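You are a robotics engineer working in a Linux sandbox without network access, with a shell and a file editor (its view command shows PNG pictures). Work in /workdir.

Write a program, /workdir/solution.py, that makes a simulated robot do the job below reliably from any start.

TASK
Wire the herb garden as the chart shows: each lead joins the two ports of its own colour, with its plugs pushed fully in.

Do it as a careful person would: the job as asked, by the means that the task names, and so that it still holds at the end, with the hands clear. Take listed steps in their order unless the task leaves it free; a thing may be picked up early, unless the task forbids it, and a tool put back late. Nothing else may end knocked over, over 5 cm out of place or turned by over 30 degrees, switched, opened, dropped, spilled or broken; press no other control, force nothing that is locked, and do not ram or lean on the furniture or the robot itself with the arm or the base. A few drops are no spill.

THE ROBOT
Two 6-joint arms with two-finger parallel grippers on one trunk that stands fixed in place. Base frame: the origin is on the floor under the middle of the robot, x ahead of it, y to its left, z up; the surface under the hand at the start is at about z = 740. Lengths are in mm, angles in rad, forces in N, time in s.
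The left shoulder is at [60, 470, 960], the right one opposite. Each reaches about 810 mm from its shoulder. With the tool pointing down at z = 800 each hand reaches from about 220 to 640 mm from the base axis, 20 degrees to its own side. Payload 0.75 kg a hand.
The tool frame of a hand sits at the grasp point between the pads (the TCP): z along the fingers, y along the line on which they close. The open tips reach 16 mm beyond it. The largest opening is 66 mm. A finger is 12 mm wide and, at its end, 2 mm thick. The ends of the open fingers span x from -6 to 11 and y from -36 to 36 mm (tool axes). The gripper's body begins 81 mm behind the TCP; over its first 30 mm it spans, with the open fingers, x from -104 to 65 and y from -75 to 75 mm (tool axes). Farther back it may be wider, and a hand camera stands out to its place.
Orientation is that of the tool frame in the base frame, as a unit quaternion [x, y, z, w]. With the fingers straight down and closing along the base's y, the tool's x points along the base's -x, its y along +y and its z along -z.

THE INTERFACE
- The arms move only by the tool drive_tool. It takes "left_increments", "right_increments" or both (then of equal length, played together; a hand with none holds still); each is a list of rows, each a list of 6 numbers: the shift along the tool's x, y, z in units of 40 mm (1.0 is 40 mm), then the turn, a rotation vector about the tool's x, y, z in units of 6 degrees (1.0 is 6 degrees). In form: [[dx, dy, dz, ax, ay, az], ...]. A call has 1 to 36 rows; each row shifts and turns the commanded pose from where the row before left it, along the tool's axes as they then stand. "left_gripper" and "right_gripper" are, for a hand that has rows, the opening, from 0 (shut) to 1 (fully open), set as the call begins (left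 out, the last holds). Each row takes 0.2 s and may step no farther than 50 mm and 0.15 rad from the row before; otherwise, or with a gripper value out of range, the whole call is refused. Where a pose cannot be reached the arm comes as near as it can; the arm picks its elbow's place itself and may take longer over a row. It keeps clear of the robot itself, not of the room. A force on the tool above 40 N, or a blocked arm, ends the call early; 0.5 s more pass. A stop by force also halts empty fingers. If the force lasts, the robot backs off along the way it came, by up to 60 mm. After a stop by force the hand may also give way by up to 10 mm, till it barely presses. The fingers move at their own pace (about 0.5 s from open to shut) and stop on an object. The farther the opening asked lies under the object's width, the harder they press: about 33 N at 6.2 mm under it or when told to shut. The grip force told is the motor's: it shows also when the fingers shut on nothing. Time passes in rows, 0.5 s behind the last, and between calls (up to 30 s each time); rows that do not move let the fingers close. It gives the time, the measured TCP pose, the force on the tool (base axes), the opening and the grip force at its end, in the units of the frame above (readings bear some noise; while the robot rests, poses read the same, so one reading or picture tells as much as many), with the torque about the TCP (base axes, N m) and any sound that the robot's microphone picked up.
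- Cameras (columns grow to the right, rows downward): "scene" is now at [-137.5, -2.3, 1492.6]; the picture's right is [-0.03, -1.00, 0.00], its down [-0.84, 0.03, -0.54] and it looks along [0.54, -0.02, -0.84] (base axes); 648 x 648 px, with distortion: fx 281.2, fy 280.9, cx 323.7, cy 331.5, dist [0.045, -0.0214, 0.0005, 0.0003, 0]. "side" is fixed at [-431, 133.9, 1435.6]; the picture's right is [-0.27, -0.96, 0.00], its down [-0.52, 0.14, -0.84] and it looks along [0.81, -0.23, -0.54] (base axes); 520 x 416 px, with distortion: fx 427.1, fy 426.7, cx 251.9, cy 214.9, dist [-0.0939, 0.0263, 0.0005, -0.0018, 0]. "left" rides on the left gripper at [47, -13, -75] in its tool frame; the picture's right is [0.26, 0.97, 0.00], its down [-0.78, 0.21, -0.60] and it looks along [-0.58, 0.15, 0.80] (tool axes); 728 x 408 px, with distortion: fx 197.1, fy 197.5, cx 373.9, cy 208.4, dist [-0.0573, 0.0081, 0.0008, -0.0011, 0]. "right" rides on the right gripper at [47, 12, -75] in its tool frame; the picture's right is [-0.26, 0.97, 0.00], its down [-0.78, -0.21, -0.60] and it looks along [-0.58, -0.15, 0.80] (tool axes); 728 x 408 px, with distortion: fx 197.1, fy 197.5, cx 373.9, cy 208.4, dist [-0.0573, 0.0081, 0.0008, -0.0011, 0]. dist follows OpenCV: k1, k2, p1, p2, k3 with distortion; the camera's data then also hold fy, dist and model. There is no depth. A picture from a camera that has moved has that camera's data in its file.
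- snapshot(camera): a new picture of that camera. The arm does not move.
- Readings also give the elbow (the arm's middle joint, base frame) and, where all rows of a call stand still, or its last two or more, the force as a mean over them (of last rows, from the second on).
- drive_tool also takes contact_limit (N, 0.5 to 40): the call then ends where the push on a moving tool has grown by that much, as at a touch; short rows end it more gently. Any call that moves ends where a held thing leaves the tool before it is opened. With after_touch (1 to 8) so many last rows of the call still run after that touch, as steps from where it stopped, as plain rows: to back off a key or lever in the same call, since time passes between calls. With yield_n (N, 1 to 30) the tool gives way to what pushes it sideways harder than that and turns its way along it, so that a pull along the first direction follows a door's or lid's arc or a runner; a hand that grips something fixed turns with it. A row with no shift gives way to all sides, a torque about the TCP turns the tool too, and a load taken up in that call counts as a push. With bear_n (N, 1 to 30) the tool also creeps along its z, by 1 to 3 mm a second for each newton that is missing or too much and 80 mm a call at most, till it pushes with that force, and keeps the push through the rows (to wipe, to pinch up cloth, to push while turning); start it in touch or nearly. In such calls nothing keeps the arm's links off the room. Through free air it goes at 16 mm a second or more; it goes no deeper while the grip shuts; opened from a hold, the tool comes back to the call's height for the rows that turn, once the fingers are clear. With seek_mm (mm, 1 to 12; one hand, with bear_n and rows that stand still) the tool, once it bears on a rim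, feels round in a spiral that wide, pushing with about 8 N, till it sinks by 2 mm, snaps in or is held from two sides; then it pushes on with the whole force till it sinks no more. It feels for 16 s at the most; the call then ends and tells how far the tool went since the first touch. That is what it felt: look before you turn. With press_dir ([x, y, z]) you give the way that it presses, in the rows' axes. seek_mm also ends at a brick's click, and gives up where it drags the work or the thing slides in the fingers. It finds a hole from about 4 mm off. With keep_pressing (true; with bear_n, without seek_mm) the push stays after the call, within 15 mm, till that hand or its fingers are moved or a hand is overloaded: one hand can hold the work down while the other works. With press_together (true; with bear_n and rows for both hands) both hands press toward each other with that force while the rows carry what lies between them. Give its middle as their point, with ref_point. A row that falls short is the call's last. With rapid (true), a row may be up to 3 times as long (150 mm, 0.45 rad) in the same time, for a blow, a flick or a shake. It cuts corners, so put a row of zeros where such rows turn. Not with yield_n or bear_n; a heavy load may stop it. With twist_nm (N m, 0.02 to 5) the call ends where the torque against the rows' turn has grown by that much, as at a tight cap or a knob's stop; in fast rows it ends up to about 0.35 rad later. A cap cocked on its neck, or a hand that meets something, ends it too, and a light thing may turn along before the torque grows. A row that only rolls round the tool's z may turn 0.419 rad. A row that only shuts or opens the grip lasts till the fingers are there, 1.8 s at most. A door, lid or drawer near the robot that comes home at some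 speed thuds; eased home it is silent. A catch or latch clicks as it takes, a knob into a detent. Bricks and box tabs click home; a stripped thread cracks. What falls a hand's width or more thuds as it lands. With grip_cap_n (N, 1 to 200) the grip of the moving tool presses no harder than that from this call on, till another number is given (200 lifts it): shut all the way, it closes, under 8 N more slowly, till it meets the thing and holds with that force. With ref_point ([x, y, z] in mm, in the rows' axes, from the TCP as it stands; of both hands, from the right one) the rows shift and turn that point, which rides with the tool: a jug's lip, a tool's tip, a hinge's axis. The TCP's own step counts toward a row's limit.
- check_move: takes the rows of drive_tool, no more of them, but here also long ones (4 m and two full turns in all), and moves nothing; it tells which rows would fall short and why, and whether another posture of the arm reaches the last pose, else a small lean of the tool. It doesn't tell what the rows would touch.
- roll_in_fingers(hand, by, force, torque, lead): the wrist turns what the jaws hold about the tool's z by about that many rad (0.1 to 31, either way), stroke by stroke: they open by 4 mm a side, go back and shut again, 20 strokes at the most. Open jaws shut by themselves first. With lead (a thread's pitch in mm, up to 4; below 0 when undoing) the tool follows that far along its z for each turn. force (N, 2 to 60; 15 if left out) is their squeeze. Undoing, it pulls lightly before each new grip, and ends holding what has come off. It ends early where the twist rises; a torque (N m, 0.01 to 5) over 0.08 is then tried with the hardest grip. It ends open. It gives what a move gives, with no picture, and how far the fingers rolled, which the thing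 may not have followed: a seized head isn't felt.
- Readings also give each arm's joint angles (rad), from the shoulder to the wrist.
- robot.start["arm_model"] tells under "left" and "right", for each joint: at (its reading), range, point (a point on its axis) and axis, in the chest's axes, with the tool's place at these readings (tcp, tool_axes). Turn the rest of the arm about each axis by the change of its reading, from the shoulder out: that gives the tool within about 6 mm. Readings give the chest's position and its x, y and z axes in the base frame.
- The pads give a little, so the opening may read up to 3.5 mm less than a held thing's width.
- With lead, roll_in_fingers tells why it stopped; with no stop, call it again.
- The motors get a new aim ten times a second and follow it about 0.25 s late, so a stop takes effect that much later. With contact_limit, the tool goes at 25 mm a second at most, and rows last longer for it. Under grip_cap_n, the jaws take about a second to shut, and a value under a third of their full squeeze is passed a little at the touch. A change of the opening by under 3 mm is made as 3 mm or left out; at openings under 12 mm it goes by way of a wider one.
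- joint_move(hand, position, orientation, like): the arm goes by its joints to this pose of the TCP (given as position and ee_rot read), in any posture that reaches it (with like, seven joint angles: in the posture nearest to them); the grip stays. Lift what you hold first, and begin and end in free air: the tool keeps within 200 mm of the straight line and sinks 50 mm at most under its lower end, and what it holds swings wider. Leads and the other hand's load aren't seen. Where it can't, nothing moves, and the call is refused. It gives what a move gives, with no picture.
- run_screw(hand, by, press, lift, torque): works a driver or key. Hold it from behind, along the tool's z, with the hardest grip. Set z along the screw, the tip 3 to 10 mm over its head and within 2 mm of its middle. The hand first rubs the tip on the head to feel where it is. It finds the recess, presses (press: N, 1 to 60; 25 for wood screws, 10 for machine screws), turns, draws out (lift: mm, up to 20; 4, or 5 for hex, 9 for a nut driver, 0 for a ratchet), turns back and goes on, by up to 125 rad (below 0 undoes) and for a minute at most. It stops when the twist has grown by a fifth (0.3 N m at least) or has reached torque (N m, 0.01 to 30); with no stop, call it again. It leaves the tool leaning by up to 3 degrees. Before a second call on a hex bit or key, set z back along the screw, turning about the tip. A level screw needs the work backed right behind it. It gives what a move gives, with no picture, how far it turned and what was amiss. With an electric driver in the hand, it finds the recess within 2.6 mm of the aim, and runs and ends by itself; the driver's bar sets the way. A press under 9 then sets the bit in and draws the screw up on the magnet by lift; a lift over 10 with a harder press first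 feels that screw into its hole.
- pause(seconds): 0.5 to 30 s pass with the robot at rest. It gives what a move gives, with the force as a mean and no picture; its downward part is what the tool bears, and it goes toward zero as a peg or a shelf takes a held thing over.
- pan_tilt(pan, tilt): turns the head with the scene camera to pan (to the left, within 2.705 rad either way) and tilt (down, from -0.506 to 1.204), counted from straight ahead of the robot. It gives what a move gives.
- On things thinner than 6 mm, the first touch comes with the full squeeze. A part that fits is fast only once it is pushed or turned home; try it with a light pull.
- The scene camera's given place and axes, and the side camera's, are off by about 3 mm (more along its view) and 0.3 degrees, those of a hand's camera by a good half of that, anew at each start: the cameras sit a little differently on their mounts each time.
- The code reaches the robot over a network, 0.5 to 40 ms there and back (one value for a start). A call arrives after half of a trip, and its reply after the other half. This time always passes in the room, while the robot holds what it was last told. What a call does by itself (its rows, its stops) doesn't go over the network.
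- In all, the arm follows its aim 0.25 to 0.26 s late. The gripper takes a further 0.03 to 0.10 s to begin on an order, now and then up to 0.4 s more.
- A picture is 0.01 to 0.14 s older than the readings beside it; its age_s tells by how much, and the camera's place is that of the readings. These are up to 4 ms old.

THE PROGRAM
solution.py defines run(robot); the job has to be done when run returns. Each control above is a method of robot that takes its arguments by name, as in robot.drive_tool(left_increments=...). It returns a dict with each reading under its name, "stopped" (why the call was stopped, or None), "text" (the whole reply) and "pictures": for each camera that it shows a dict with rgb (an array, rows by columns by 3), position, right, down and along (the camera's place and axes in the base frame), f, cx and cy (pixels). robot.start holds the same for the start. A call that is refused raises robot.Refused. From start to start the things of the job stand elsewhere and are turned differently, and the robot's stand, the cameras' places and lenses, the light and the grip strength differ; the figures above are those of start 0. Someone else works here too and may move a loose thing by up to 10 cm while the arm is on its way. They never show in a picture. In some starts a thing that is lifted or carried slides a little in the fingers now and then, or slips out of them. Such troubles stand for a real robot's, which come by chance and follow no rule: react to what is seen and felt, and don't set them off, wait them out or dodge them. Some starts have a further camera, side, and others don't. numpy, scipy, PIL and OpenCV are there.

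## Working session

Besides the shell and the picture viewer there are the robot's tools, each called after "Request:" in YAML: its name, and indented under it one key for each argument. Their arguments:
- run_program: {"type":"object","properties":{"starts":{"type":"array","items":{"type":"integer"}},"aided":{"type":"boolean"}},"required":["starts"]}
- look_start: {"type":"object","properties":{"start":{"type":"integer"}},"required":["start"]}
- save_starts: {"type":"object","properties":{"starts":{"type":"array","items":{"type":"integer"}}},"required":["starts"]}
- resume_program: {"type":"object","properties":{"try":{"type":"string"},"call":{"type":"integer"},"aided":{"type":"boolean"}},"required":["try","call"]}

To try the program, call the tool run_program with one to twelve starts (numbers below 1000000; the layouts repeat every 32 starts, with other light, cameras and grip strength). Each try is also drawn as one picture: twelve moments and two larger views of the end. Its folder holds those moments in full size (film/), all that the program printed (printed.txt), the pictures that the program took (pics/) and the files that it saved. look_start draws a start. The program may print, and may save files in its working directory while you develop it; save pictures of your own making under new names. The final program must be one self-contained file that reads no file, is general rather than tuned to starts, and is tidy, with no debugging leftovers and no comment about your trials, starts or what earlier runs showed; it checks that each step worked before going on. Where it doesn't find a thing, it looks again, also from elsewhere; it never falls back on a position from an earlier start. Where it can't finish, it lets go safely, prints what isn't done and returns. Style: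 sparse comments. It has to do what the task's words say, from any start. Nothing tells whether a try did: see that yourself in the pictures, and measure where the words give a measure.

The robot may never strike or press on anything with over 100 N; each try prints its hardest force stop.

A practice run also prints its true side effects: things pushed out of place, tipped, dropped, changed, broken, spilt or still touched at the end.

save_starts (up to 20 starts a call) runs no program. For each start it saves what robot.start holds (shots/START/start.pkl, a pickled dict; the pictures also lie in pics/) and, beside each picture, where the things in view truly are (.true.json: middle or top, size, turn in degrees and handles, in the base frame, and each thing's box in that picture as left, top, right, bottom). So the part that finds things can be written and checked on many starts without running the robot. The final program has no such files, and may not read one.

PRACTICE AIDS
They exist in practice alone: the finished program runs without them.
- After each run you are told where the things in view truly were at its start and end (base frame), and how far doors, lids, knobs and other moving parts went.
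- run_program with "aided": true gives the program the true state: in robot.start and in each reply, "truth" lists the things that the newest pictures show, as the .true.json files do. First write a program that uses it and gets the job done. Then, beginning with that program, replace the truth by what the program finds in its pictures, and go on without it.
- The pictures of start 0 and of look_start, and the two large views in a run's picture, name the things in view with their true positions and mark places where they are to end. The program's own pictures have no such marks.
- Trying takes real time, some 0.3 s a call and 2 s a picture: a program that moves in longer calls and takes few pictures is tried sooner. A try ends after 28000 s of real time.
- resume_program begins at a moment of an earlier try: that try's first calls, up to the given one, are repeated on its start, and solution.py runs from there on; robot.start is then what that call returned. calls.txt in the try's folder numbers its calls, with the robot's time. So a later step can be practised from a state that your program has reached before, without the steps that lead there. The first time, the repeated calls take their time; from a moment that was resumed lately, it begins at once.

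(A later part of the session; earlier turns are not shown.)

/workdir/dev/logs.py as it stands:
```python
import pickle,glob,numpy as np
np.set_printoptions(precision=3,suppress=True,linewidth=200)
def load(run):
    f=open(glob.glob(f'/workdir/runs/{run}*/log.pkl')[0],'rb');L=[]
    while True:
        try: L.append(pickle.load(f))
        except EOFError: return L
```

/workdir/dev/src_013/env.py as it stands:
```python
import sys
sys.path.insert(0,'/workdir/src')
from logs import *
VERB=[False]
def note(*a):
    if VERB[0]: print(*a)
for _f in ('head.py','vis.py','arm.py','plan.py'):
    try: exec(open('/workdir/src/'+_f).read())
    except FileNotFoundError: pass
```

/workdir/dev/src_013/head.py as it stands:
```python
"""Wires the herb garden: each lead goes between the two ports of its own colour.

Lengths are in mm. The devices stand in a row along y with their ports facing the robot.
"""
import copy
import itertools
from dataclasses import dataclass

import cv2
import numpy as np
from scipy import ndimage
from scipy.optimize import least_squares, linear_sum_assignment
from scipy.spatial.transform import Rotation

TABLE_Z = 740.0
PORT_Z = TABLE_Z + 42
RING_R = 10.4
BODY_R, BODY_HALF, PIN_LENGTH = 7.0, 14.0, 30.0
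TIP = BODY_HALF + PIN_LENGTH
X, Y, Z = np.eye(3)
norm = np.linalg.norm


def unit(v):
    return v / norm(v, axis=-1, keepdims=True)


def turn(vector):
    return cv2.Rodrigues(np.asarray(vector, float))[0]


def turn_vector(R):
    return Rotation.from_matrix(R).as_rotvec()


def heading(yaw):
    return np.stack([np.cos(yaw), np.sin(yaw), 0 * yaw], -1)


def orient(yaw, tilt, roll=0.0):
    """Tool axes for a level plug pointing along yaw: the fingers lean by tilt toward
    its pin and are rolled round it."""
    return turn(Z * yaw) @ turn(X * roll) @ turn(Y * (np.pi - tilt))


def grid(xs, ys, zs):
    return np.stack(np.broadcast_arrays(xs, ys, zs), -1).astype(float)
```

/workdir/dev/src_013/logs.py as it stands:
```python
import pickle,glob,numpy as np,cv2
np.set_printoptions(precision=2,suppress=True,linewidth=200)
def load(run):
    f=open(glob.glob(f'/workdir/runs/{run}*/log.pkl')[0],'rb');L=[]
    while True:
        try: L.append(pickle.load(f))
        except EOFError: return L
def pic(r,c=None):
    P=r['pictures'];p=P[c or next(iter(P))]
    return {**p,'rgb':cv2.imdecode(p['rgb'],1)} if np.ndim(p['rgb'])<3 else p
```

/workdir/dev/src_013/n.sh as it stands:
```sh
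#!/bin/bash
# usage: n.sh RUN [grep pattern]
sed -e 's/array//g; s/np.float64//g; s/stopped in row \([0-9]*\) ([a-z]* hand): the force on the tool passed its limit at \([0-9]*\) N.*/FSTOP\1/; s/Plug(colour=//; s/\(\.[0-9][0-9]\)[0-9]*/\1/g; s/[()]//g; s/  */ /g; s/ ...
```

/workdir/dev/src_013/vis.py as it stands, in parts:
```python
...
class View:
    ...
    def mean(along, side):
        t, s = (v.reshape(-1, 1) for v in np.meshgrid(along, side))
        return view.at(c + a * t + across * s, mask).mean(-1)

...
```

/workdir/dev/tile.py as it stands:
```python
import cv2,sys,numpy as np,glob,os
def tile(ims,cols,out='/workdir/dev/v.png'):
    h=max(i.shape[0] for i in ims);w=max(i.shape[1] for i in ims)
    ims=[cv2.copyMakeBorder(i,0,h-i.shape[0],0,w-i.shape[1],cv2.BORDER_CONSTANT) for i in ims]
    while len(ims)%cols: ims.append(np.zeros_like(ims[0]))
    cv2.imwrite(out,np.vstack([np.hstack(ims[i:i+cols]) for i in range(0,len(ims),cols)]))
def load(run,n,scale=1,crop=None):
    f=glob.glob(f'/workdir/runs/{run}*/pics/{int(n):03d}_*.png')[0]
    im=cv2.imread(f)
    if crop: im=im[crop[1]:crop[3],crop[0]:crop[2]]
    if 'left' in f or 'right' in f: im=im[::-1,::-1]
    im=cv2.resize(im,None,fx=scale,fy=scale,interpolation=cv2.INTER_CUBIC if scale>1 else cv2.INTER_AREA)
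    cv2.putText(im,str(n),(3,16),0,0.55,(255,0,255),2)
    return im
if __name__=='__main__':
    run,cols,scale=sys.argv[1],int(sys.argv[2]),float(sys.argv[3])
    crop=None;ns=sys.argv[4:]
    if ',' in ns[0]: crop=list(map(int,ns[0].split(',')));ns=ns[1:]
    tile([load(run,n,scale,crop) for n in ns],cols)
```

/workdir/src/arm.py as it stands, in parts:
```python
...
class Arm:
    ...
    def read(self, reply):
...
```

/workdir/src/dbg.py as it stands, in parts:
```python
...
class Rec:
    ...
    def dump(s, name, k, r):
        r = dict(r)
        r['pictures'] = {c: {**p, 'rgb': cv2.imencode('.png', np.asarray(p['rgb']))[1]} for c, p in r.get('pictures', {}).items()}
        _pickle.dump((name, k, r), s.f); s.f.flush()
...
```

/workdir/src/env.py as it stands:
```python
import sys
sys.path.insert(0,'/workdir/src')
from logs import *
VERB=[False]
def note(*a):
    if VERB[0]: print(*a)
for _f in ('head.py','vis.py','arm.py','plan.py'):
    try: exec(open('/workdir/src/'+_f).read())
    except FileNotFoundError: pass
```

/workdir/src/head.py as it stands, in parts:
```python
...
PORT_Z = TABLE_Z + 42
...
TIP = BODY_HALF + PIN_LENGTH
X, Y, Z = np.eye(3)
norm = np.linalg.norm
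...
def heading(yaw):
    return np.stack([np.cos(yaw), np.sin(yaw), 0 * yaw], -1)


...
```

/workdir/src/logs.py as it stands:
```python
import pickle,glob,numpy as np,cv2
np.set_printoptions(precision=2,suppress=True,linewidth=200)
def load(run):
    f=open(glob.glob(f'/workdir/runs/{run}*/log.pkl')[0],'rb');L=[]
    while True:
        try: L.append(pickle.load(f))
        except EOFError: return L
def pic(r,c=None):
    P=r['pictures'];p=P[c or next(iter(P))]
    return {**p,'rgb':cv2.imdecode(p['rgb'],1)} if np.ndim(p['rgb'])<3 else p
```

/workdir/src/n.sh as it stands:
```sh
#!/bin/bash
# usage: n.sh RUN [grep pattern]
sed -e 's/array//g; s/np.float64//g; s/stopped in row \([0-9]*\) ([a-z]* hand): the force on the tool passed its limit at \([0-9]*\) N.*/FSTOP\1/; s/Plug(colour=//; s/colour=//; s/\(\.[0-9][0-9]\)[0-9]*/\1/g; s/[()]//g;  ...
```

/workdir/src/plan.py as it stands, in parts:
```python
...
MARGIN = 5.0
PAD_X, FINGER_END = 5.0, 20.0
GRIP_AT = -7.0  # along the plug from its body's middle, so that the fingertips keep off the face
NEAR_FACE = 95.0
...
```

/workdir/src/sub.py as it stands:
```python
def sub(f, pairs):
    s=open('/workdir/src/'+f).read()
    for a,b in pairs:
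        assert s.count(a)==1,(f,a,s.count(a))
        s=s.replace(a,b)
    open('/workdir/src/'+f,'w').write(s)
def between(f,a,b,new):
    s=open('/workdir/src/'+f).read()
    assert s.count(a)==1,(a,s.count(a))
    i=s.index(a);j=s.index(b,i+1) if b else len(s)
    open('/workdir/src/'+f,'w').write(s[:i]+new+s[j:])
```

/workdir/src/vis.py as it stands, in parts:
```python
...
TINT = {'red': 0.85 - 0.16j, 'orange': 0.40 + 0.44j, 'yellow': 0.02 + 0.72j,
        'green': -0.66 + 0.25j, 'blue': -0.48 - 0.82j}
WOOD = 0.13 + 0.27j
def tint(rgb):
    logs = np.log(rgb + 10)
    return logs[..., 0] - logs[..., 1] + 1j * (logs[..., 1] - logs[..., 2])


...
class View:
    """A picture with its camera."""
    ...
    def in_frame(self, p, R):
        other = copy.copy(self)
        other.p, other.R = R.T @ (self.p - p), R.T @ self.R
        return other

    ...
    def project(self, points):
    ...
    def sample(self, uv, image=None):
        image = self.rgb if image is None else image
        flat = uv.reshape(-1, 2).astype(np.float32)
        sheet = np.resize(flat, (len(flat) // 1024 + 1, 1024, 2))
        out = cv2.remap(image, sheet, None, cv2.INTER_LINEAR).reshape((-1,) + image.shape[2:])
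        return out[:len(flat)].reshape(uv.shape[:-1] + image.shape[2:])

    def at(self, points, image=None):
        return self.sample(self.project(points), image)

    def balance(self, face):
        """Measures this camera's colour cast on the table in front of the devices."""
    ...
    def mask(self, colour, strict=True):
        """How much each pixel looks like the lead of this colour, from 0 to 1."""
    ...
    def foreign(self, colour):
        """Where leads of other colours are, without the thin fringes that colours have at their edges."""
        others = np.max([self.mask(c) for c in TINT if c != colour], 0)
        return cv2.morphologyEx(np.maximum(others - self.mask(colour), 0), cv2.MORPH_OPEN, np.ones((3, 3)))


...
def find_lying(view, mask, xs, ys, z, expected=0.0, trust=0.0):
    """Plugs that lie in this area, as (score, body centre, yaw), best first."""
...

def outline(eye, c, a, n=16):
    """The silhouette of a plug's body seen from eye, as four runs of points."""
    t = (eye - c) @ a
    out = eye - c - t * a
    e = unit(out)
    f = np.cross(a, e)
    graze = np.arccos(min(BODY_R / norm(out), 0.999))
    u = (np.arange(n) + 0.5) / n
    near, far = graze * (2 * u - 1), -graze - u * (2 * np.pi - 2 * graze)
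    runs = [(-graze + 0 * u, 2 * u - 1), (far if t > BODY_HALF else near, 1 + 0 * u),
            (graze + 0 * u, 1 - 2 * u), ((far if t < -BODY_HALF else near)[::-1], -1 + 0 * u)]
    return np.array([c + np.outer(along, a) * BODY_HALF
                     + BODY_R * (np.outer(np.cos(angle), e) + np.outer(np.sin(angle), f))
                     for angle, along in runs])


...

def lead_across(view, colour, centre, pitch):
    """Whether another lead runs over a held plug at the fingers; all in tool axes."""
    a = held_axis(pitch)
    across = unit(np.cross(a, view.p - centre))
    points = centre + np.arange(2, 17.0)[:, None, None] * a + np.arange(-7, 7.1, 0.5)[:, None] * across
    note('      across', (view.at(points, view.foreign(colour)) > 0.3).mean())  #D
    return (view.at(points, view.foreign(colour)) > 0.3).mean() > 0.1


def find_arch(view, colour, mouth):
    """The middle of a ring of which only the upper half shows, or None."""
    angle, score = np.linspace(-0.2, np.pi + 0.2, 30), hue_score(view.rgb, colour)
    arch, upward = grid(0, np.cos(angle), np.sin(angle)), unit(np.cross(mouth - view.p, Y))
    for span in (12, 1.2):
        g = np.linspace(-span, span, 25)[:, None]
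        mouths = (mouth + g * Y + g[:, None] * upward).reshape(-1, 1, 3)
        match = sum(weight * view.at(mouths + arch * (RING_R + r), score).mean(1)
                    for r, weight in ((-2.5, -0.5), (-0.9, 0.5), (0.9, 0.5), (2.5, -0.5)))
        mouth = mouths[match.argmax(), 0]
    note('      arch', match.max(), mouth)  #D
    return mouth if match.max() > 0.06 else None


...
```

```bash
cd /workdir/src; W=175 ./n.sh 022_start10 | awk '/t 1273.50/{f=1} /t 1358.10/{f=0} f' | grep -vE 'track|down|skew|lying' | head -60
```

```text
PLUG 'orange' [319. -268. 747.] 229 right [25. -8. 12.] [462. -536. 782.] t 1273.50
 pic 969 right
 ring [457.4 -530.9 778.3] 72
 pic 971 right
 ring [457.1 -531.1 778.4] 72
 mouth [457.1 -531.1 778.4] [-4.9 4.9 -3.6]
 pic 976 right
 pic 978 right
 pic 980 right
 fingers blocked 45.83 at 0 12.50 9.50 covered 73.83 dip 9.64
 touch [0.4 0.3 1.4] [2.2 3.2 -2.2]
 shut 12.80 [-2.1 -3.4 16.5]
 pic 992 right
 across 0.00
 pic 994 right
 held fit 1.02 [1.6, -1.7, 10. ], [-0.9, 0. , 0.3], 0.40
 held [1.5, -1.7, 9.8], 17.5 12.80 [329, -237, 820, 143, 92] [-2.1 -3.4 16.5] 25.00
 aim -26 [-2. 1.1 -0.8] [0. 0. 0.] [-9.4 3.1 2.7] [395, -531, 785, 64, 111]
 aim -12 [-2.1 -0.7 -0.6] [0. -0.7 0.5] [-10.3 3.1 2.9] [409, -532, 783, 64, 111]
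 pic 1000 right
 held fit 1.18 [2.6, -1.3, 7.3], [-1. , 0. , 0.2], 0.28
 held [2.7, -1.3, 7.6], 12.2 12.80 [409, -532, 783, 64, 111] [1.5 -1.7 9.8] 18.25
 ring [456. -531.2 779. ] 42
 aim -3 [-2.6 -0.7 -0.5] [0. -0.3 0.8] [-10.9 3. 2.8] [418, -532, 781, 70, 106]
 aim 8 [-8.8 0.2 -3.7] [0. 0.1 1.1] [-18.8 2.8 3.5] [423, -531, 780, 68, 109]
 pic 1005 right
 held fit 1.23 [1.6, -1.9, 9.3], [-1. , 0. , 0.1], 0.39
 held [1.7, -1.9, 9.8], 8.3 12.80 [376, -532, 790, 66, 110] [2.1 -1.5 8.7] 12.85
 FAIL orange no entry
 spot 4.06, 'orange', centre=[320., -376., 747.], yaw=-1.96, dip=0.0, port=None, partner=None
 laid [3.2 -1. 0.9] 12.80
 pic 1023 scene
 orange [1.02, [339., -379.], 205, 0.59, [363.5, -368. ], 20] [321, -381, 753, 11, 451, -192, 782, 0]
 options [861, 'orange', -379, 'M']
```

```bash
cd /workdir/src; cat > v2.py <<'E'
# usage: v2.py cols scale x0,y0,x1,y1 RUN:n,n ...
import sys;sys.path.append('/workdir/dev')
from logs import *
from tile import tile
cols,scale,crop=int(sys.argv[1]),float(sys.argv[2]),list(map(int,sys.argv[3].split(',')));ims=[]
for a in sys.argv[4:]:
    run,ns=a.split(':');L=load(run)
    for n in ns.split(','):
        name,k,r=L[int(n)];im=np.ascontiguousarray(pic(r)['rgb'][...,::-1])
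        if k.get('camera') in('left','right'): im=im[::-1,::-1]
        im=im[crop[1]:crop[3],crop[0]:crop[2]]
        im=cv2.resize(np.ascontiguousarray(im),None,fx=scale,fy=scale,interpolation=cv2.INTER_CUBIC if scale>1 else cv2.INTER_AREA)
        cv2.putText(im,run[-2:]+':'+n,(3,16),0,0.55,(255,0,255),2);ims.append(im)
tile(ims,cols)
E
for r in 8:133 13:131 10:252; do ./n.sh 022_start${r%:*} | grep -B22 -A3 "pic ${r#*:} " | grep -E 'pic|fingers|touch|shut|across'; echo; done
```

```text
 pic 118 left
 pic 120 left
 fingers blocked 55.31 at 0 12.50 12.50 covered 32.48 dip 5.12
 touch [1.2 -0.2 1. ] [-3.7 2.9 -2.7]
 shut 12.60 [3.9 0. 13.3]
 pic 133 left
 across 0.00

 pic 115 left
 pic 117 left
 pic 119 left
 fingers blocked 59.43 at 0 12.50 12.50 covered 0.00 dip 4.95
 touch [1.5 0.4 3.9] [12.3 -17.8 -3.9]
 shut 12.90 [3.5 0. 10.5]
 pic 131 left
 across 0.00

 pic 238 right
 pic 240 right
 pic 242 right
 fingers blocked 70.72 at 0 12.50 9.50 covered 0.00 dip -1.39
 touch [-1. -2.5 -1.1] [2.2 0.6 -3.6]
 shut 14.10 [0.1 0. 20. ]
 pic 252 right
 across 0.00
 pic 254 right
```

```bash
cd /workdir/src; python3 v2.py 3 2 200,100,520,340 022_start8:120,133,118 022_start13:119,131,117 022_start10:242,252,254
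```

```text
(no output)
```

View /workdir/dev/v.png

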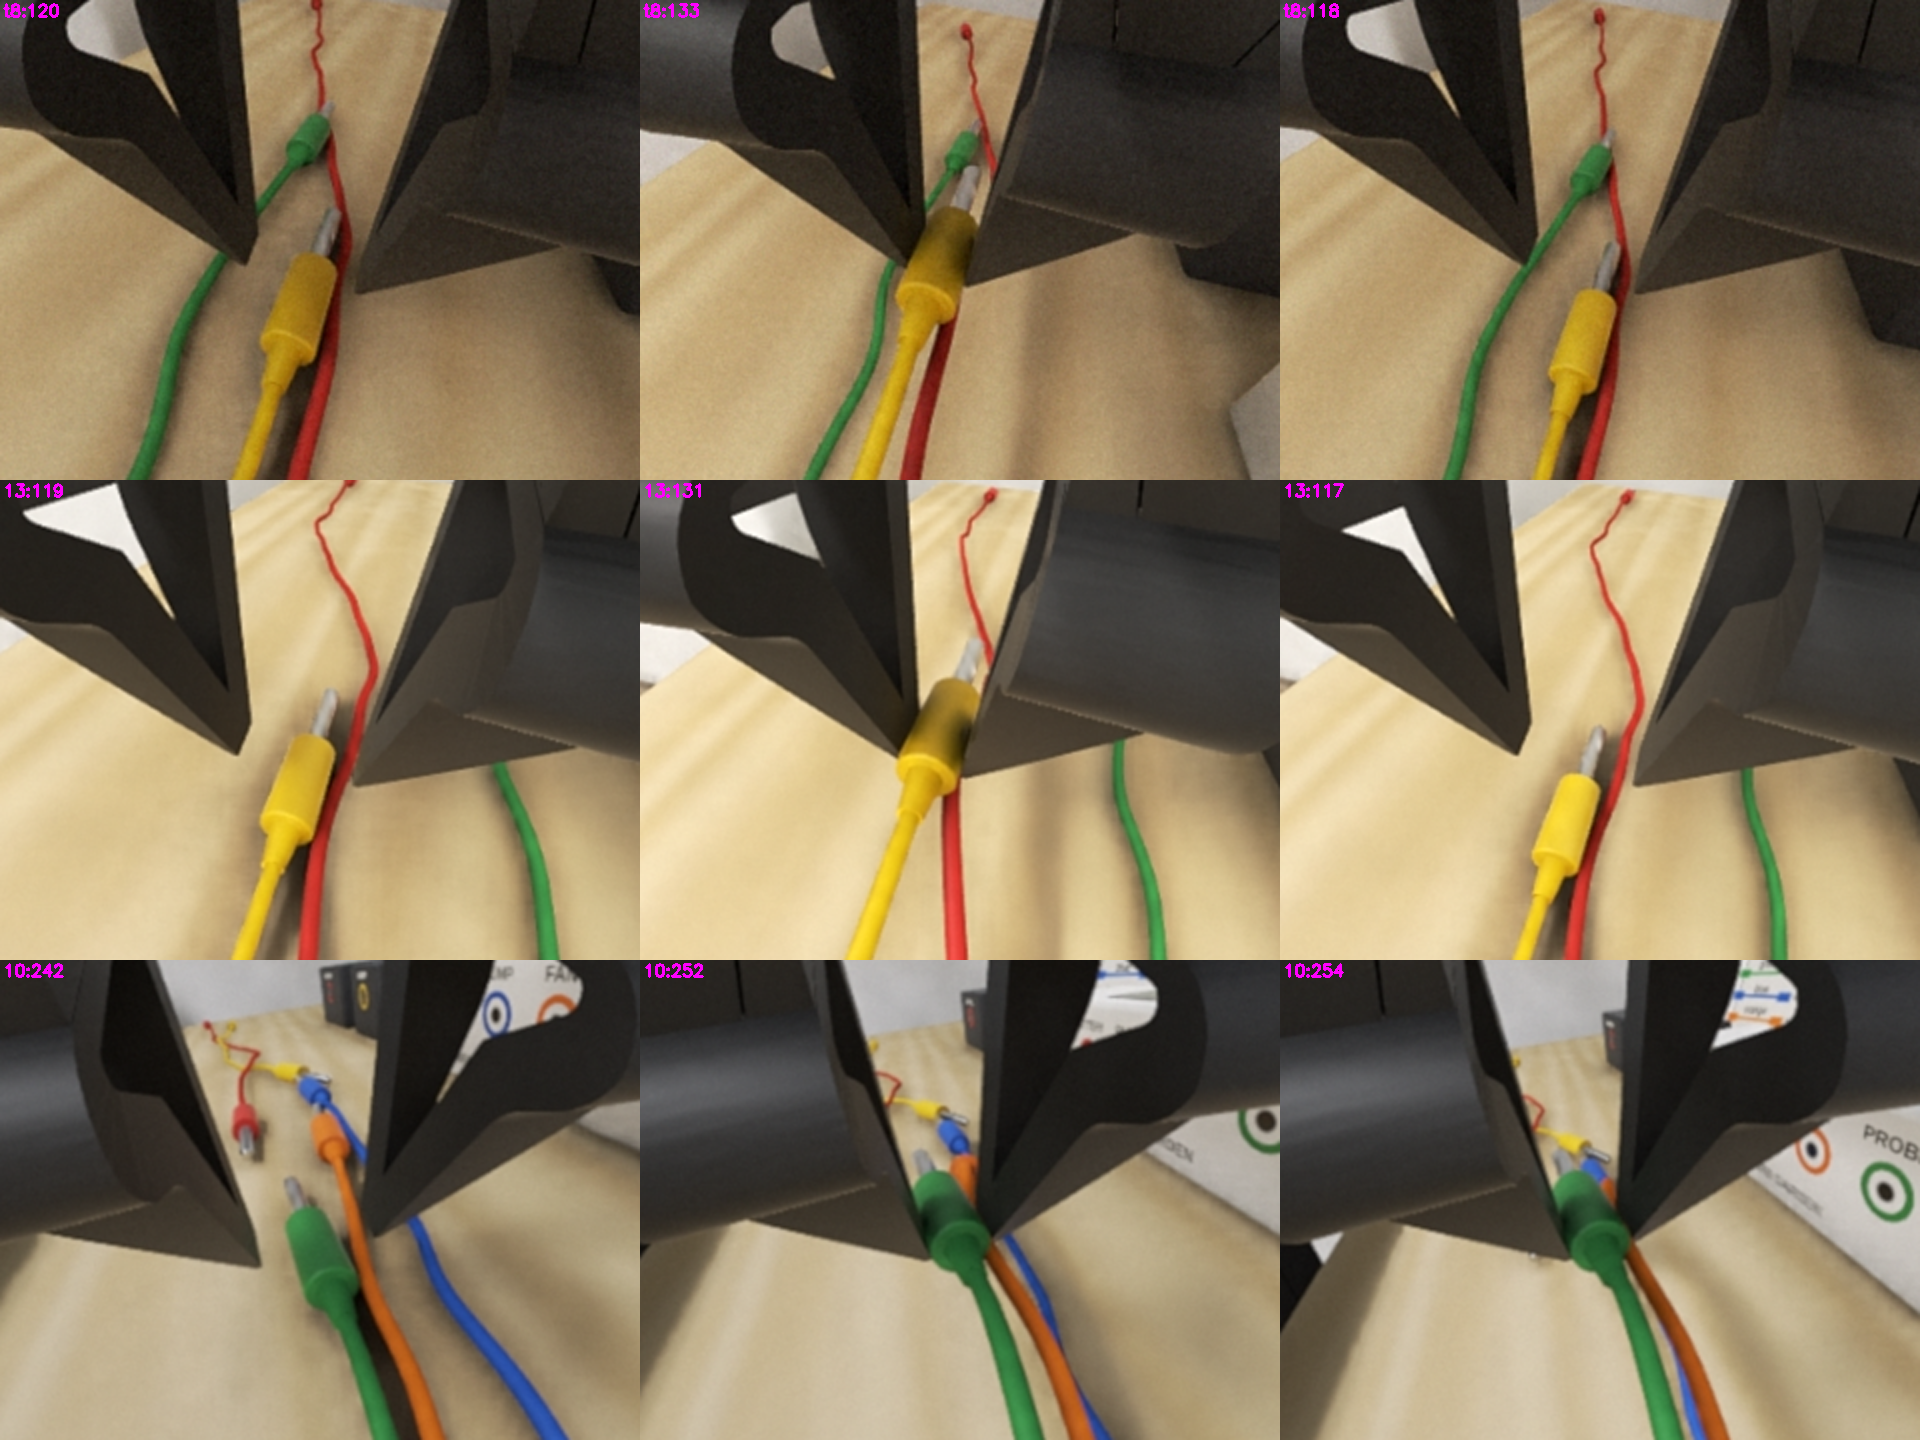

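```bash
cd /workdir/src; cat > q4.py <<'E'
# survey statistics: false finds vs true ones, from logs (aided runs)
from env import *
import re,pickle
out=[]
for run in sys.argv[1:]:
  for d in sorted(glob.glob(f'/workdir/runs/{run}*')):
    name=d.split('/')[-1];L=load(name+'/') if 0 else load(name)
    T=open(d+'/notes.txt').read()
    face=float(re.search(r'ports \[.*?\[ *(\d+)\.',T)[1])
    ys=list(map(float,re.findall(r'\[ *\d+\.\s*, *(-?\d+)\.',re.search(r'ports \[.*',T)[0])))
    for m in list(re.finditer(r'pic (\d+) scene\n',T))[1:]:
        r=L[int(m[1])][2]
        tr=[(t['name'].split()[0],np.array(t['centre'])) for t in r.get('truth',[]) if t['name'].endswith(' plug')]
        out.append((name,int(m[1]),face,min(ys),max(ys),{**pic(r),'rgb':np.uint8(pic(r)['rgb'])},tr))
pickle.dump(out,open('/workdir/dev/scenes.pkl','wb'));print(len(out))
E
cat logs.py; ls -d /workdir/runs/02*; time python3 q4.py 021 022
```

```text
import pickle,glob,numpy as np,cv2
np.set_printoptions(precision=2,suppress=True,linewidth=200)
def load(run):
    f=open(glob.glob(f'/workdir/runs/{run}*/log.pkl')[0],'rb');L=[]
    while True:
        try: L.append(pickle.load(f))
        except EOFError: return L
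def pic(r,c=None):
    P=r['pictures'];p=P[c or next(iter(P))]
    return {**p,'rgb':cv2.imdecode(p['rgb'],1)} if np.ndim(p['rgb'])<3 else p
/workdir/runs/020_start10
/workdir/runs/020_start11
/workdir/runs/020_start5
/workdir/runs/020_start6
/workdir/runs/020_start8
/workdir/runs/020_start9
/workdir/runs/021_start10
/workdir/runs/021_start12
/workdir/runs/021_start13
/workdir/runs/021_start14
/workdir/runs/021_start8
/workdir/runs/021_start9
/workdir/runs/022_start10
/workdir/runs/022_start13
/workdir/runs/022_start8
/workdir/runs/022_start9
219
real	0m7.970s
user	0m6.528s
sys	0m1.445s
```

```bash
cd /workdir/src; cat > q5.py <<'E'
from env import *
S=pickle.load(open('/workdir/dev/scenes.pkl','rb'));F=[];miss=[]
for name,n,face,lo,hi,p,tr in S:
    v=View(p);v.balance(face)
    for col in TINT:
        loose=[c for k,c in tr if k==col and c[2]<770];seated=[c for k,c in tr if k==col and c[2]>=770]
        if not loose: continue
        fs=find_lying(v,v.mask(col),np.arange(face-285,face-7,2.0),np.arange(lo-310,hi+310,2.0),747.)
        got=set()
        for s,c,yaw in fs[:5]:
            raised=v.p+(c-v.p)*(PORT_Z-v.p[2])/(c[2]-v.p[2])
            if any(abs(raised[1]-q[1])<16 and raised[0]>face-50 for q in seated): continue
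            d=[norm((c-q)[:2]) for q in loose];ok=min(d)<32
            if ok: got.add(int(np.argmin(d)))
            a=heading(yaw);b=np.cross(Z,a)
            pts=c+np.arange(-12,13,3.)[:,None,None]*a+np.arange(-9,9.1,1.5)[:,None]*b
            F.append((name,n,col,s,c,yaw,ok,[v.at(pts,v.mask(k)).mean() for k in TINT]))
        miss+=[(name,n,col,q) for i,q in enumerate(loose) if i not in got]
pickle.dump((F,miss),open('/workdir/dev/finds.pkl','wb'))
for col in TINT:
    t=np.array([f[3] for f in F if f[2]==col and f[6]]);fa=np.array([f[3] for f in F if f[2]==col and not f[6]])
    print(col,len(t),np.percentile(t,[0,1,5,20,50]),'false',len(fa),np.sort(fa)[::-1][:10])
print(miss)
for f in sorted([f for f in F if not f[6]],key=lambda f:-f[3])[:14]: print(f[:4],f[4][:2],np.array(f[7]))
E
time python3 q5.py
```

```text
red 293 [0.23 0.34 0.54 0.79 0.95] false 42 [0.52 0.51 0.51 0.51 0.5  0.5  0.49 0.48 0.46 0.41]
orange 269 [0.48 0.48 0.56 0.77 0.99] false 370 [0.66 0.66 0.65 0.63 0.63 0.61 0.61 0.6  0.6  0.6 ]
yellow 146 [0.36 0.41 0.74 0.93 1.06] false 110 [0.68 0.66 0.59 0.56 0.55 0.54 0.53 0.52 0.51 0.51]
green 206 [0.22 0.35 0.51 0.78 0.87] false 3 [0.46 0.2  0.1 ]
blue 242 [0.19 0.2  0.36 0.41 0.69] false 0 []
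[('021_start8', 248, 'green', array([383., 197., 747.])), ('021_start8', 301, 'green', array([383., 197., 747.])), ('021_start9', 493, 'red', array([ 444., -133.,  747.]))]
('021_start10', 203, 'yellow', np.float64(0.6831703186035156)) [361.5  17.5] [0.   0.11 0.47 0.12 0.  ]
('022_start10', 559, 'orange', np.float64(0.6610334515571594)) [317.5 241.5] [0.   0.3  0.03 0.   0.  ]
('022_start10', 522, 'orange', np.float64(0.6591838002204895)) [317.5 241.5] [0.   0.3  0.03 0.   0.  ]
('021_start10', 150, 'yellow', np.float64(0.6556175351142883)) [361.5  18.5] [0.   0.16 0.42 0.09 0.  ]
('022_start10', 515, 'orange', np.float64(0.6476688385009766)) [317.5 241.5] [0.   0.28 0.04 0.   0.  ]
('022_start10', 806, 'orange', np.float64(0.6322373151779175)) [313.5 234.5] [0.   0.27 0.32 0.   0.  ]
('022_start10', 754, 'orange', np.float64(0.6303146481513977)) [313.5 234.5] [0.   0.27 0.32 0.   0.  ]
('022_start9', 254, 'orange', np.float64(0.6084684133529663)) [397.5 111.5] [0.   0.36 0.01 0.   0.  ]
('022_start10', 670, 'orange', np.float64(0.6073414087295532)) [321. 176.] [0.   0.31 0.04 0.   0.  ]
('022_start10', 616, 'orange', np.float64(0.6032654047012329)) [321.  176.5] [0.   0.31 0.05 0.   0.  ]
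('022_start10', 1031, 'orange', np.float64(0.6029218435287476)) [ 363.5 -368. ] [0.   0.5  0.03 0.   0.  ]
('021_start13', 238, 'orange', np.float64(0.6013688445091248)) [337.5 152.5] [0.   0.34 0.1  0.   0.  ]
('022_start10', 1023, 'orange', np.float64(0.5902994275093079)) [ 363.5 -368. ] [0.   0.5  0.04 0.   0.  ]
('022_start10', 118, 'yellow', np.float64(0.5894006490707397)) [ 358.5 -212.5] [0.   0.11 0.31 0.   0.  ]
real	0m57.613s
user	0m56.490s
sys	0m1.027s
```

```bash
cd /workdir/src; cat > q6.py <<'E'
from env import *
S=pickle.load(open('/workdir/dev/scenes.pkl','rb'));F,miss=pickle.load(open('/workdir/dev/finds.pkl','rb'))
rows=[]
for name,n,face,lo,hi,p,tr in S:
    v=View(p);v.balance(face);t=tint(v.rgb)-v.wood
    grey=np.float32(np.clip((t/-WOOD).real,0,1)*(abs(t/-WOOD-0.8)<1.0))
    for f in F:
        if f[0]!=name or f[1]!=n: continue
        c,yaw=f[4],f[5];a=heading(yaw);b=np.cross(Z,a)
        def pin(s): return v.at(c+s*np.array([22,28,34,40.])[:,None,None]*a+np.arange(-6,6.1,1.5)[:,None]*b,grey).max(1).mean()
        u=(tint(v.at(c+np.arange(-9,10,3.)[:,None,None]*a+np.array([-4,0,4.])[:,None]*b))-v.wood)/TINT[f[2]]
        ang=np.angle(u.mean(0))
        rows.append((f[2],f[3],f[6],pin(1),pin(-1),abs(ang[0]-ang[2]),abs(ang).mean(),u.real.mean(),name,n))
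pickle.dump(rows,open('/workdir/dev/rows.pkl','wb'))
for col in TINT:
    for ok in (1,0):
        R=np.array([r[1:8] for r in rows if r[0]==col and r[2]==ok and (r[1]>0.35 or ok)],float)
        if len(R): print(col,ok,len(R),*[f'{k} {np.percentile(R[:,i],[2,10,50,90,98])}' for k,i in (('pin',2),('back',3),('grad',4),('re',6))])
E
time python3 q6.py
```

```text
red 1 293 pin [0.   0.08 0.3  0.58 0.76] back [0.   0.   0.   0.24 0.44] grad [0.   0.01 0.05 0.15 0.52] re [0.48 0.73 0.87 1.   1.07]
red 0 15 pin [0.   0.   0.88 0.97 0.98] back [0.   0.   0.   0.01 0.05] grad [0.01 0.01 0.03 0.25 0.76] re [0.39 0.41 0.43 0.46 0.51]
orange 1 269 pin [0.   0.11 0.31 0.54 0.75] back [0.   0.   0.   0.06 0.18] grad [0.   0.01 0.04 0.15 0.26] re [0.57 0.64 0.88 1.13 1.22]
orange 0 118 pin [0.   0.   0.   0.11 0.41] back [0.   0.   0.   0.01 0.18] grad [0.01 0.04 0.39 0.8  0.99] re [0.28 0.36 0.55 0.73 0.8 ]
yellow 1 146 pin [0.   0.09 0.22 0.64 0.81] back [0.   0.   0.   0.   0.02] grad [0.   0.01 0.04 0.09 0.38] re [0.5  0.77 1.01 1.2  1.29]
yellow 0 28 pin [0.   0.   0.   0.04 0.44] back [0.   0.   0.   0.   0.01] grad [0.   0.04 0.28 0.66 0.84] re [0.36 0.49 0.55 0.7  0.84]
green 1 206 pin [0.   0.06 0.31 0.57 0.67] back [0.   0.   0.01 0.56 1.  ] grad [0.   0.01 0.06 0.16 0.31] re [0.56 0.74 0.82 0.94 1.  ]
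green 0 1 pin [0.96 0.96 0.96 0.96 0.96] back [0. 0. 0. 0. 0.] grad [0.05 0.05 0.05 0.05 0.05] re [0.48 0.48 0.48 0.48 0.48]
blue 1 242 pin [0.   0.14 0.47 0.73 0.85] back [0.01 0.31 0.91 0.99 1.  ] grad [0.   0.   0.02 0.08 0.15] re [0.36 0.63 0.77 0.84 0.88]
real	0m3.621s
user	0m3.350s
sys	0m0.426s
```

```bash
cd /workdir/src; cat > q7.py <<'E'
import pickle,numpy as np,collections
rows=pickle.load(open('/workdir/dev/rows.pkl','rb'))
G=collections.defaultdict(list)
for r in rows: G[r[8],r[9],r[0]].append(r)
for wp,wg in ((0,0),(0.2,0),(0,0.6),(0.2,0.6),(0.15,0.5),(0.25,0.4)):
    sc=lambda r:r[1]+wp*(min(r[3]/0.2,1)-1)-wg*min(r[5],0.5)
    m=[(min(sc(r) for r in g if r[2])-max(sc(r) for r in g if not r[2]),k) for k,g in G.items() if any(r[2] for r in g) and any(not r[2] for r in g)]
    m.sort();low=sorted((round(sc(r),2),r[0]) for r in rows if r[2])[:6]
    print(wp,wg,sum(x<0 for x,_ in m),sum(x<0.1 for x,_ in m),sum(x<0.2 for x,_ in m),len(m),[(round(float(x),2),k[2]) for x,k in m[:5]],[(float(a),b) for a,b in low])
E
python3 q7.py
```

```text
0 0 2 8 21 277 [(-0.13, 'orange'), (-0.11, 'orange'), (0.02, 'orange'), (0.02, 'orange'), (0.06, 'orange')] [(0.19, 'blue'), (0.2, 'blue'), (0.2, 'blue'), (0.2, 'blue'), (0.2, 'blue'), (0.21, 'blue')]
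0.2 0 0 3 7 277 [(0.06, 'green'), (0.07, 'orange'), (0.09, 'orange'), (0.17, 'red'), (0.17, 'yellow')] [(-0.0, 'blue'), (0.0, 'blue'), (0.0, 'blue'), (0.0, 'blue'), (0.01, 'blue'), (0.01, 'blue')]
0 0.6 0 0 10 277 [(0.11, 'yellow'), (0.12, 'orange'), (0.12, 'orange'), (0.15, 'orange'), (0.16, 'red')] [(-0.06, 'blue'), (0.03, 'green'), (0.04, 'red'), (0.06, 'red'), (0.06, 'red'), (0.06, 'red')]
0.2 0.6 0 0 5 277 [(0.14, 'yellow'), (0.16, 'green'), (0.16, 'red'), (0.18, 'red'), (0.19, 'orange')] [(-0.23, 'blue'), (-0.13, 'red'), (-0.11, 'blue'), (-0.09, 'blue'), (-0.09, 'blue'), (-0.08, 'red')]
0.15 0.5 0 0 4 277 [(0.14, 'yellow'), (0.16, 'red'), (0.18, 'red'), (0.19, 'green'), (0.22, 'yellow')] [(-0.14, 'blue'), (-0.05, 'red'), (-0.04, 'blue'), (-0.03, 'blue'), (-0.02, 'blue'), (-0.01, 'red')]
0.25 0.4 0 1 6 277 [(0.08, 'green'), (0.17, 'red'), (0.17, 'yellow'), (0.18, 'red'), (0.2, 'yellow')] [(-0.17, 'blue'), (-0.12, 'blue'), (-0.12, 'red'), (-0.11, 'blue'), (-0.11, 'blue'), (-0.09, 'red')]
```

```bash
cd /workdir/src; for f in head vis arm plan job; do cp $f.py ${f}_022.py; done
python3 - <<'E'
from sub import *
between('vis.py','def lead_across(','def find_arch(','''def leads_at_fingers(view, colour):
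    """For each other colour, the pixels round the fingertips that show its lead; the view is in tool axes."""
    g = np.arange(-48, 48.1, 1.0)
    uv = view.project(np.array([[PAD_X, 0, FINGER_END - 3]])) + np.stack(np.meshgrid(g, g), -1)
    near = (np.hypot(g, g[:, None]) < 48) & (view.sample(uv, view.foreign(colour)) > 0.3)
    return np.array([near & (view.sample(uv, view.mask(c)) > 0.3) for c in TINT if c != colour])


''')
sub('vis.py',[('''def outline(eye''','''def likeness(view, colour, centre, yaw):
    """More for a find with a grey pin, less for one that changes hue from side to side, as where two leads touch."""
    def tints(along, side):
        points = centre + along[:, None, None] * heading(yaw) + side[:, None] * heading(yaw + np.pi / 2)
        return tint(view.at(points)) - view.wood

    grey = tints(np.arange(22, 41, 6), np.arange(-6, 6.1, 1.5)) / -WOOD
    pin = (np.clip(grey.real, 0, 1) * (abs(grey - 0.8) < 1)).max(1).mean()
    left, right = tints(np.arange(-9, 10, 3), np.array([-4, 4])).mean(0)
    return 0.75 * min(pin, 0.2) - 0.5 * min(abs(np.angle(left * right.conj())), 0.5)


def outline(eye''')])
sub('plan.py',[('PAD_X, FINGER_END = 5.0, 20.0\n','')])
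sub('head.py',[('X, Y, Z = np.eye(3)','PAD_X, FINGER_END = 5.0, 20.0\nX, Y, Z = np.eye(3)')])
E
sed -i 's/def likeness(view, colour, centre, yaw)/def likeness(view, centre, yaw)/' vis.py
cat > q8.py <<'E'
from env import *
import re
res=[]
for run in sys.argv[1:]:
  for d in sorted(glob.glob(f'/workdir/runs/{run}*')):
    name=d.split('/')[-1];L=load(name);T=open(d+'/notes.txt').read();col=None
    lines=T.split('\n');wood={}
    face=float(re.search(r'ports \[.*?\[ *(\d+)\.',T)[1])
    def view(n,cam):
        r=L[n][2];v=View(pic(r));v.balance(face)
        p=np.array(r[cam+'_position']);R=Rotation.from_quat(r[cam+'_ee_rot']).as_matrix()
        return v.in_frame(p,R)
    for i,l in enumerate(lines):
        m=re.match(r"(PLUG|MOVE|DRAW) colour='(\w+)'",l)
        if m: col=m[2]
        if 'across' in l:
            n,cam=lines[i-1].split()[1:];a=leads_at_fingers(view(int(n),cam),col)
            nx=[x for x in lines[i+1:i+6] if ' pic ' in x and cam in x]
            b=leads_at_fingers(view(int(nx[0].split()[1]),cam),col) if nx else None
            res.append((name,int(n),col,int(a.sum()),None if b is None else int((a&b).sum())))
print(len(res),'first>40:',sum(r[3]>40 for r in res))
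for r in sorted(res,key=lambda r:-r[3]):
    if r[3]>10: print(r)
E
python3 q8.py 022
```

```text
Traceback (most recent call last):
  File "/workdir/src/q8.py", line 17, in <module>
    n,cam=lines[i-1].split()[1:];a=leads_at_fingers(view(int(n),cam),col)
                                                    ~~~~^^^^^^^^^^^^
  File "/workdir/src/q8.py", line 11, in view
    p=np.array(r[cam+'_position']);R=Rotation.from_quat(r[cam+'_ee_rot']).as_matrix()
               ~^^^^^^^^^^^^^^^^^
KeyError: 'right_position'
```

```bash
cd /workdir/src; sed -i "s/p=np.array(r\[cam+'_position'\]);R=Rotation.from_quat(r\[cam+'_ee_rot'\]).as_matrix()/r=next(x[2] for x in L[n::-1] if cam+'_position' in x[2]);p=np.array(r[cam+'_position']);R=Rotation.from_quat(r[cam+'_ee_rot']).as_matrix()/" q8.py; python3 q8.py 022
```

```text
71 first>40: 30
('022_start8', 377, 'red', 993, 909)
('022_start10', 992, 'orange', 838, 649)
('022_start10', 252, 'green', 649, 279)
('022_start10', 24, 'orange', 563, None)
('022_start8', 133, 'yellow', 496, None)
('022_start10', 539, 'orange', 402, None)
('022_start9', 558, 'red', 348, 0)
('022_start10', 496, 'yellow', 285, None)
('022_start10', 135, 'yellow', 273, None)
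('022_start10', 688, 'yellow', 272, None)
('022_start13', 131, 'yellow', 256, None)
('022_start9', 132, 'yellow', 244, None)
('022_start13', 627, 'blue', 232, 109)
('022_start13', 94, 'blue', 220, None)
('022_start9', 662, 'green', 207, 0)
('022_start9', 420, 'yellow', 203, 155)
('022_start13', 505, 'green', 183, 1)
('022_start9', 272, 'yellow', 167, None)
('022_start8', 485, 'green', 151, 0)
('022_start10', 1050, 'orange', 148, 6)
('022_start8', 263, 'green', 139, 91)
('022_start9', 763, 'blue', 132, 0)
('022_start10', 169, 'green', 131, None)
('022_start9', 473, 'orange', 126, 8)
('022_start9', 714, 'yellow', 123, 0)
('022_start9', 347, 'green', 120, 0)
('022_start8', 169, 'green', 100, None)
('022_start8', 433, 'orange', 86, 0)
('022_start13', 24, 'orange', 70, None)
('022_start13', 329, 'orange', 52, 0)
('022_start13', 558, 'yellow', 35, 0)
('022_start9', 307, 'green', 33, None)
('022_start10', 724, 'yellow', 26, 4)
```

```bash
cd /workdir/src; python3 v2.py 6 1.6 260,140,460,320 022_start8:377,379,263,265,169,433 022_start10:992,994,24,539,496,135,688,169 022_start13:627,629,94,24 022_start9:420,422,132,272,558,662
```

```text
(no output)
```

View /workdir/dev/v.png

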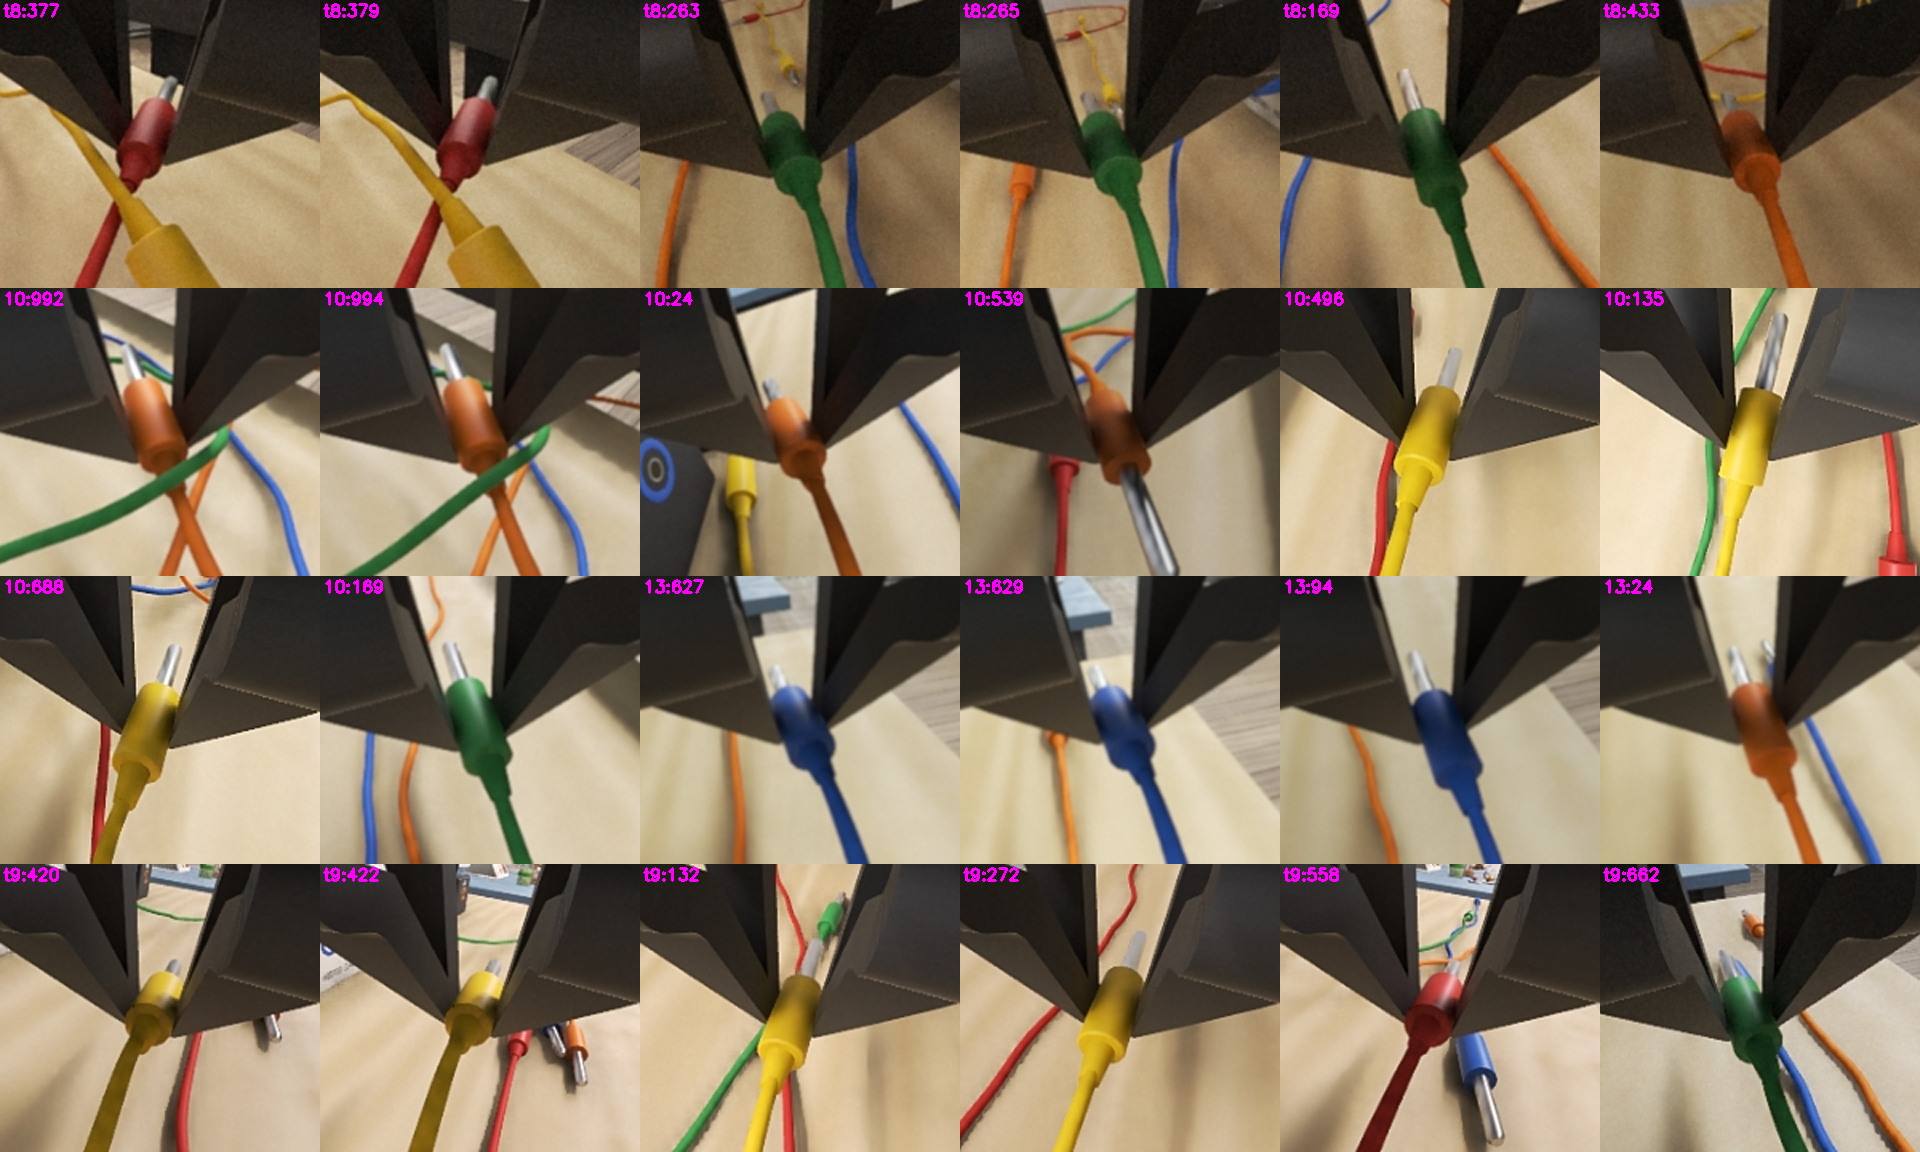

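```bash
cd /workdir/src; sed -i 's/g = np.arange(-48, 48.1, 1.0)/g = np.arange(-34, 34.1, 1.0)/; s/g\[:, None\]) < 48)/g[:, None]) < 34)/' vis.py; python3 q8.py 022 | head -22; python3 - <<'E'
import re,glob
for d in sorted(glob.glob('/workdir/runs/022*')):
    T=open(d+'/notes.txt').read()
    print(d[-7:],[ (round(float(m[1])),m[2],m[3]) for m in re.finditer(r'fingers blocked (\S+) at \S+ (\S+) (\S+)',T) if float(m[1])>3 or m[2]!='12.50' or m[3]!='12.50'])
E
```

```text
71 first>40: 14
('022_start8', 377, 'red', 477, 449)
('022_start10', 992, 'orange', 392, 352)
('022_start10', 252, 'green', 281, 153)
('022_start8', 133, 'yellow', 193, None)
('022_start10', 135, 'yellow', 176, None)
('022_start10', 24, 'orange', 163, None)
('022_start10', 688, 'yellow', 160, None)
('022_start10', 539, 'orange', 159, None)
('022_start10', 496, 'yellow', 154, None)
('022_start13', 131, 'yellow', 118, None)
('022_start9', 558, 'red', 84, 0)
('022_start9', 132, 'yellow', 61, None)
('022_start13', 505, 'green', 46, 0)
('022_start8', 485, 'green', 42, 0)
('022_start9', 307, 'green', 33, None)
('022_start9', 662, 'green', 33, 0)
('022_start9', 272, 'yellow', 28, None)
('022_start9', 420, 'yellow', 26, 25)
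('022_start10', 1050, 'orange', 25, 0)
('022_start10', 724, 'yellow', 22, 0)
('022_start9', 473, 'orange', 20, 0)
start10 [(2, '11.00', '12.50'), (71, '12.50', '9.50'), (2, '9.50', '12.50'), (51, '12.50', '12.50'), (46, '12.50', '9.50'), (31, '9.50', '9.50')]
start13 [(59, '12.50', '12.50'), (0, '11.00', '11.00'), (0, '12.50', '11.00')]
_start8 [(55, '12.50', '12.50'), (32, '9.50', '12.50'), (45, '12.50', '9.50')]
_start9 [(4, '9.50', '12.50'), (46, '12.50', '9.50'), (16, '9.50', '12.50'), (0, '12.50', '9.50'), (12, '12.50', '9.50'), (0, '12.50', '11.00')]
```

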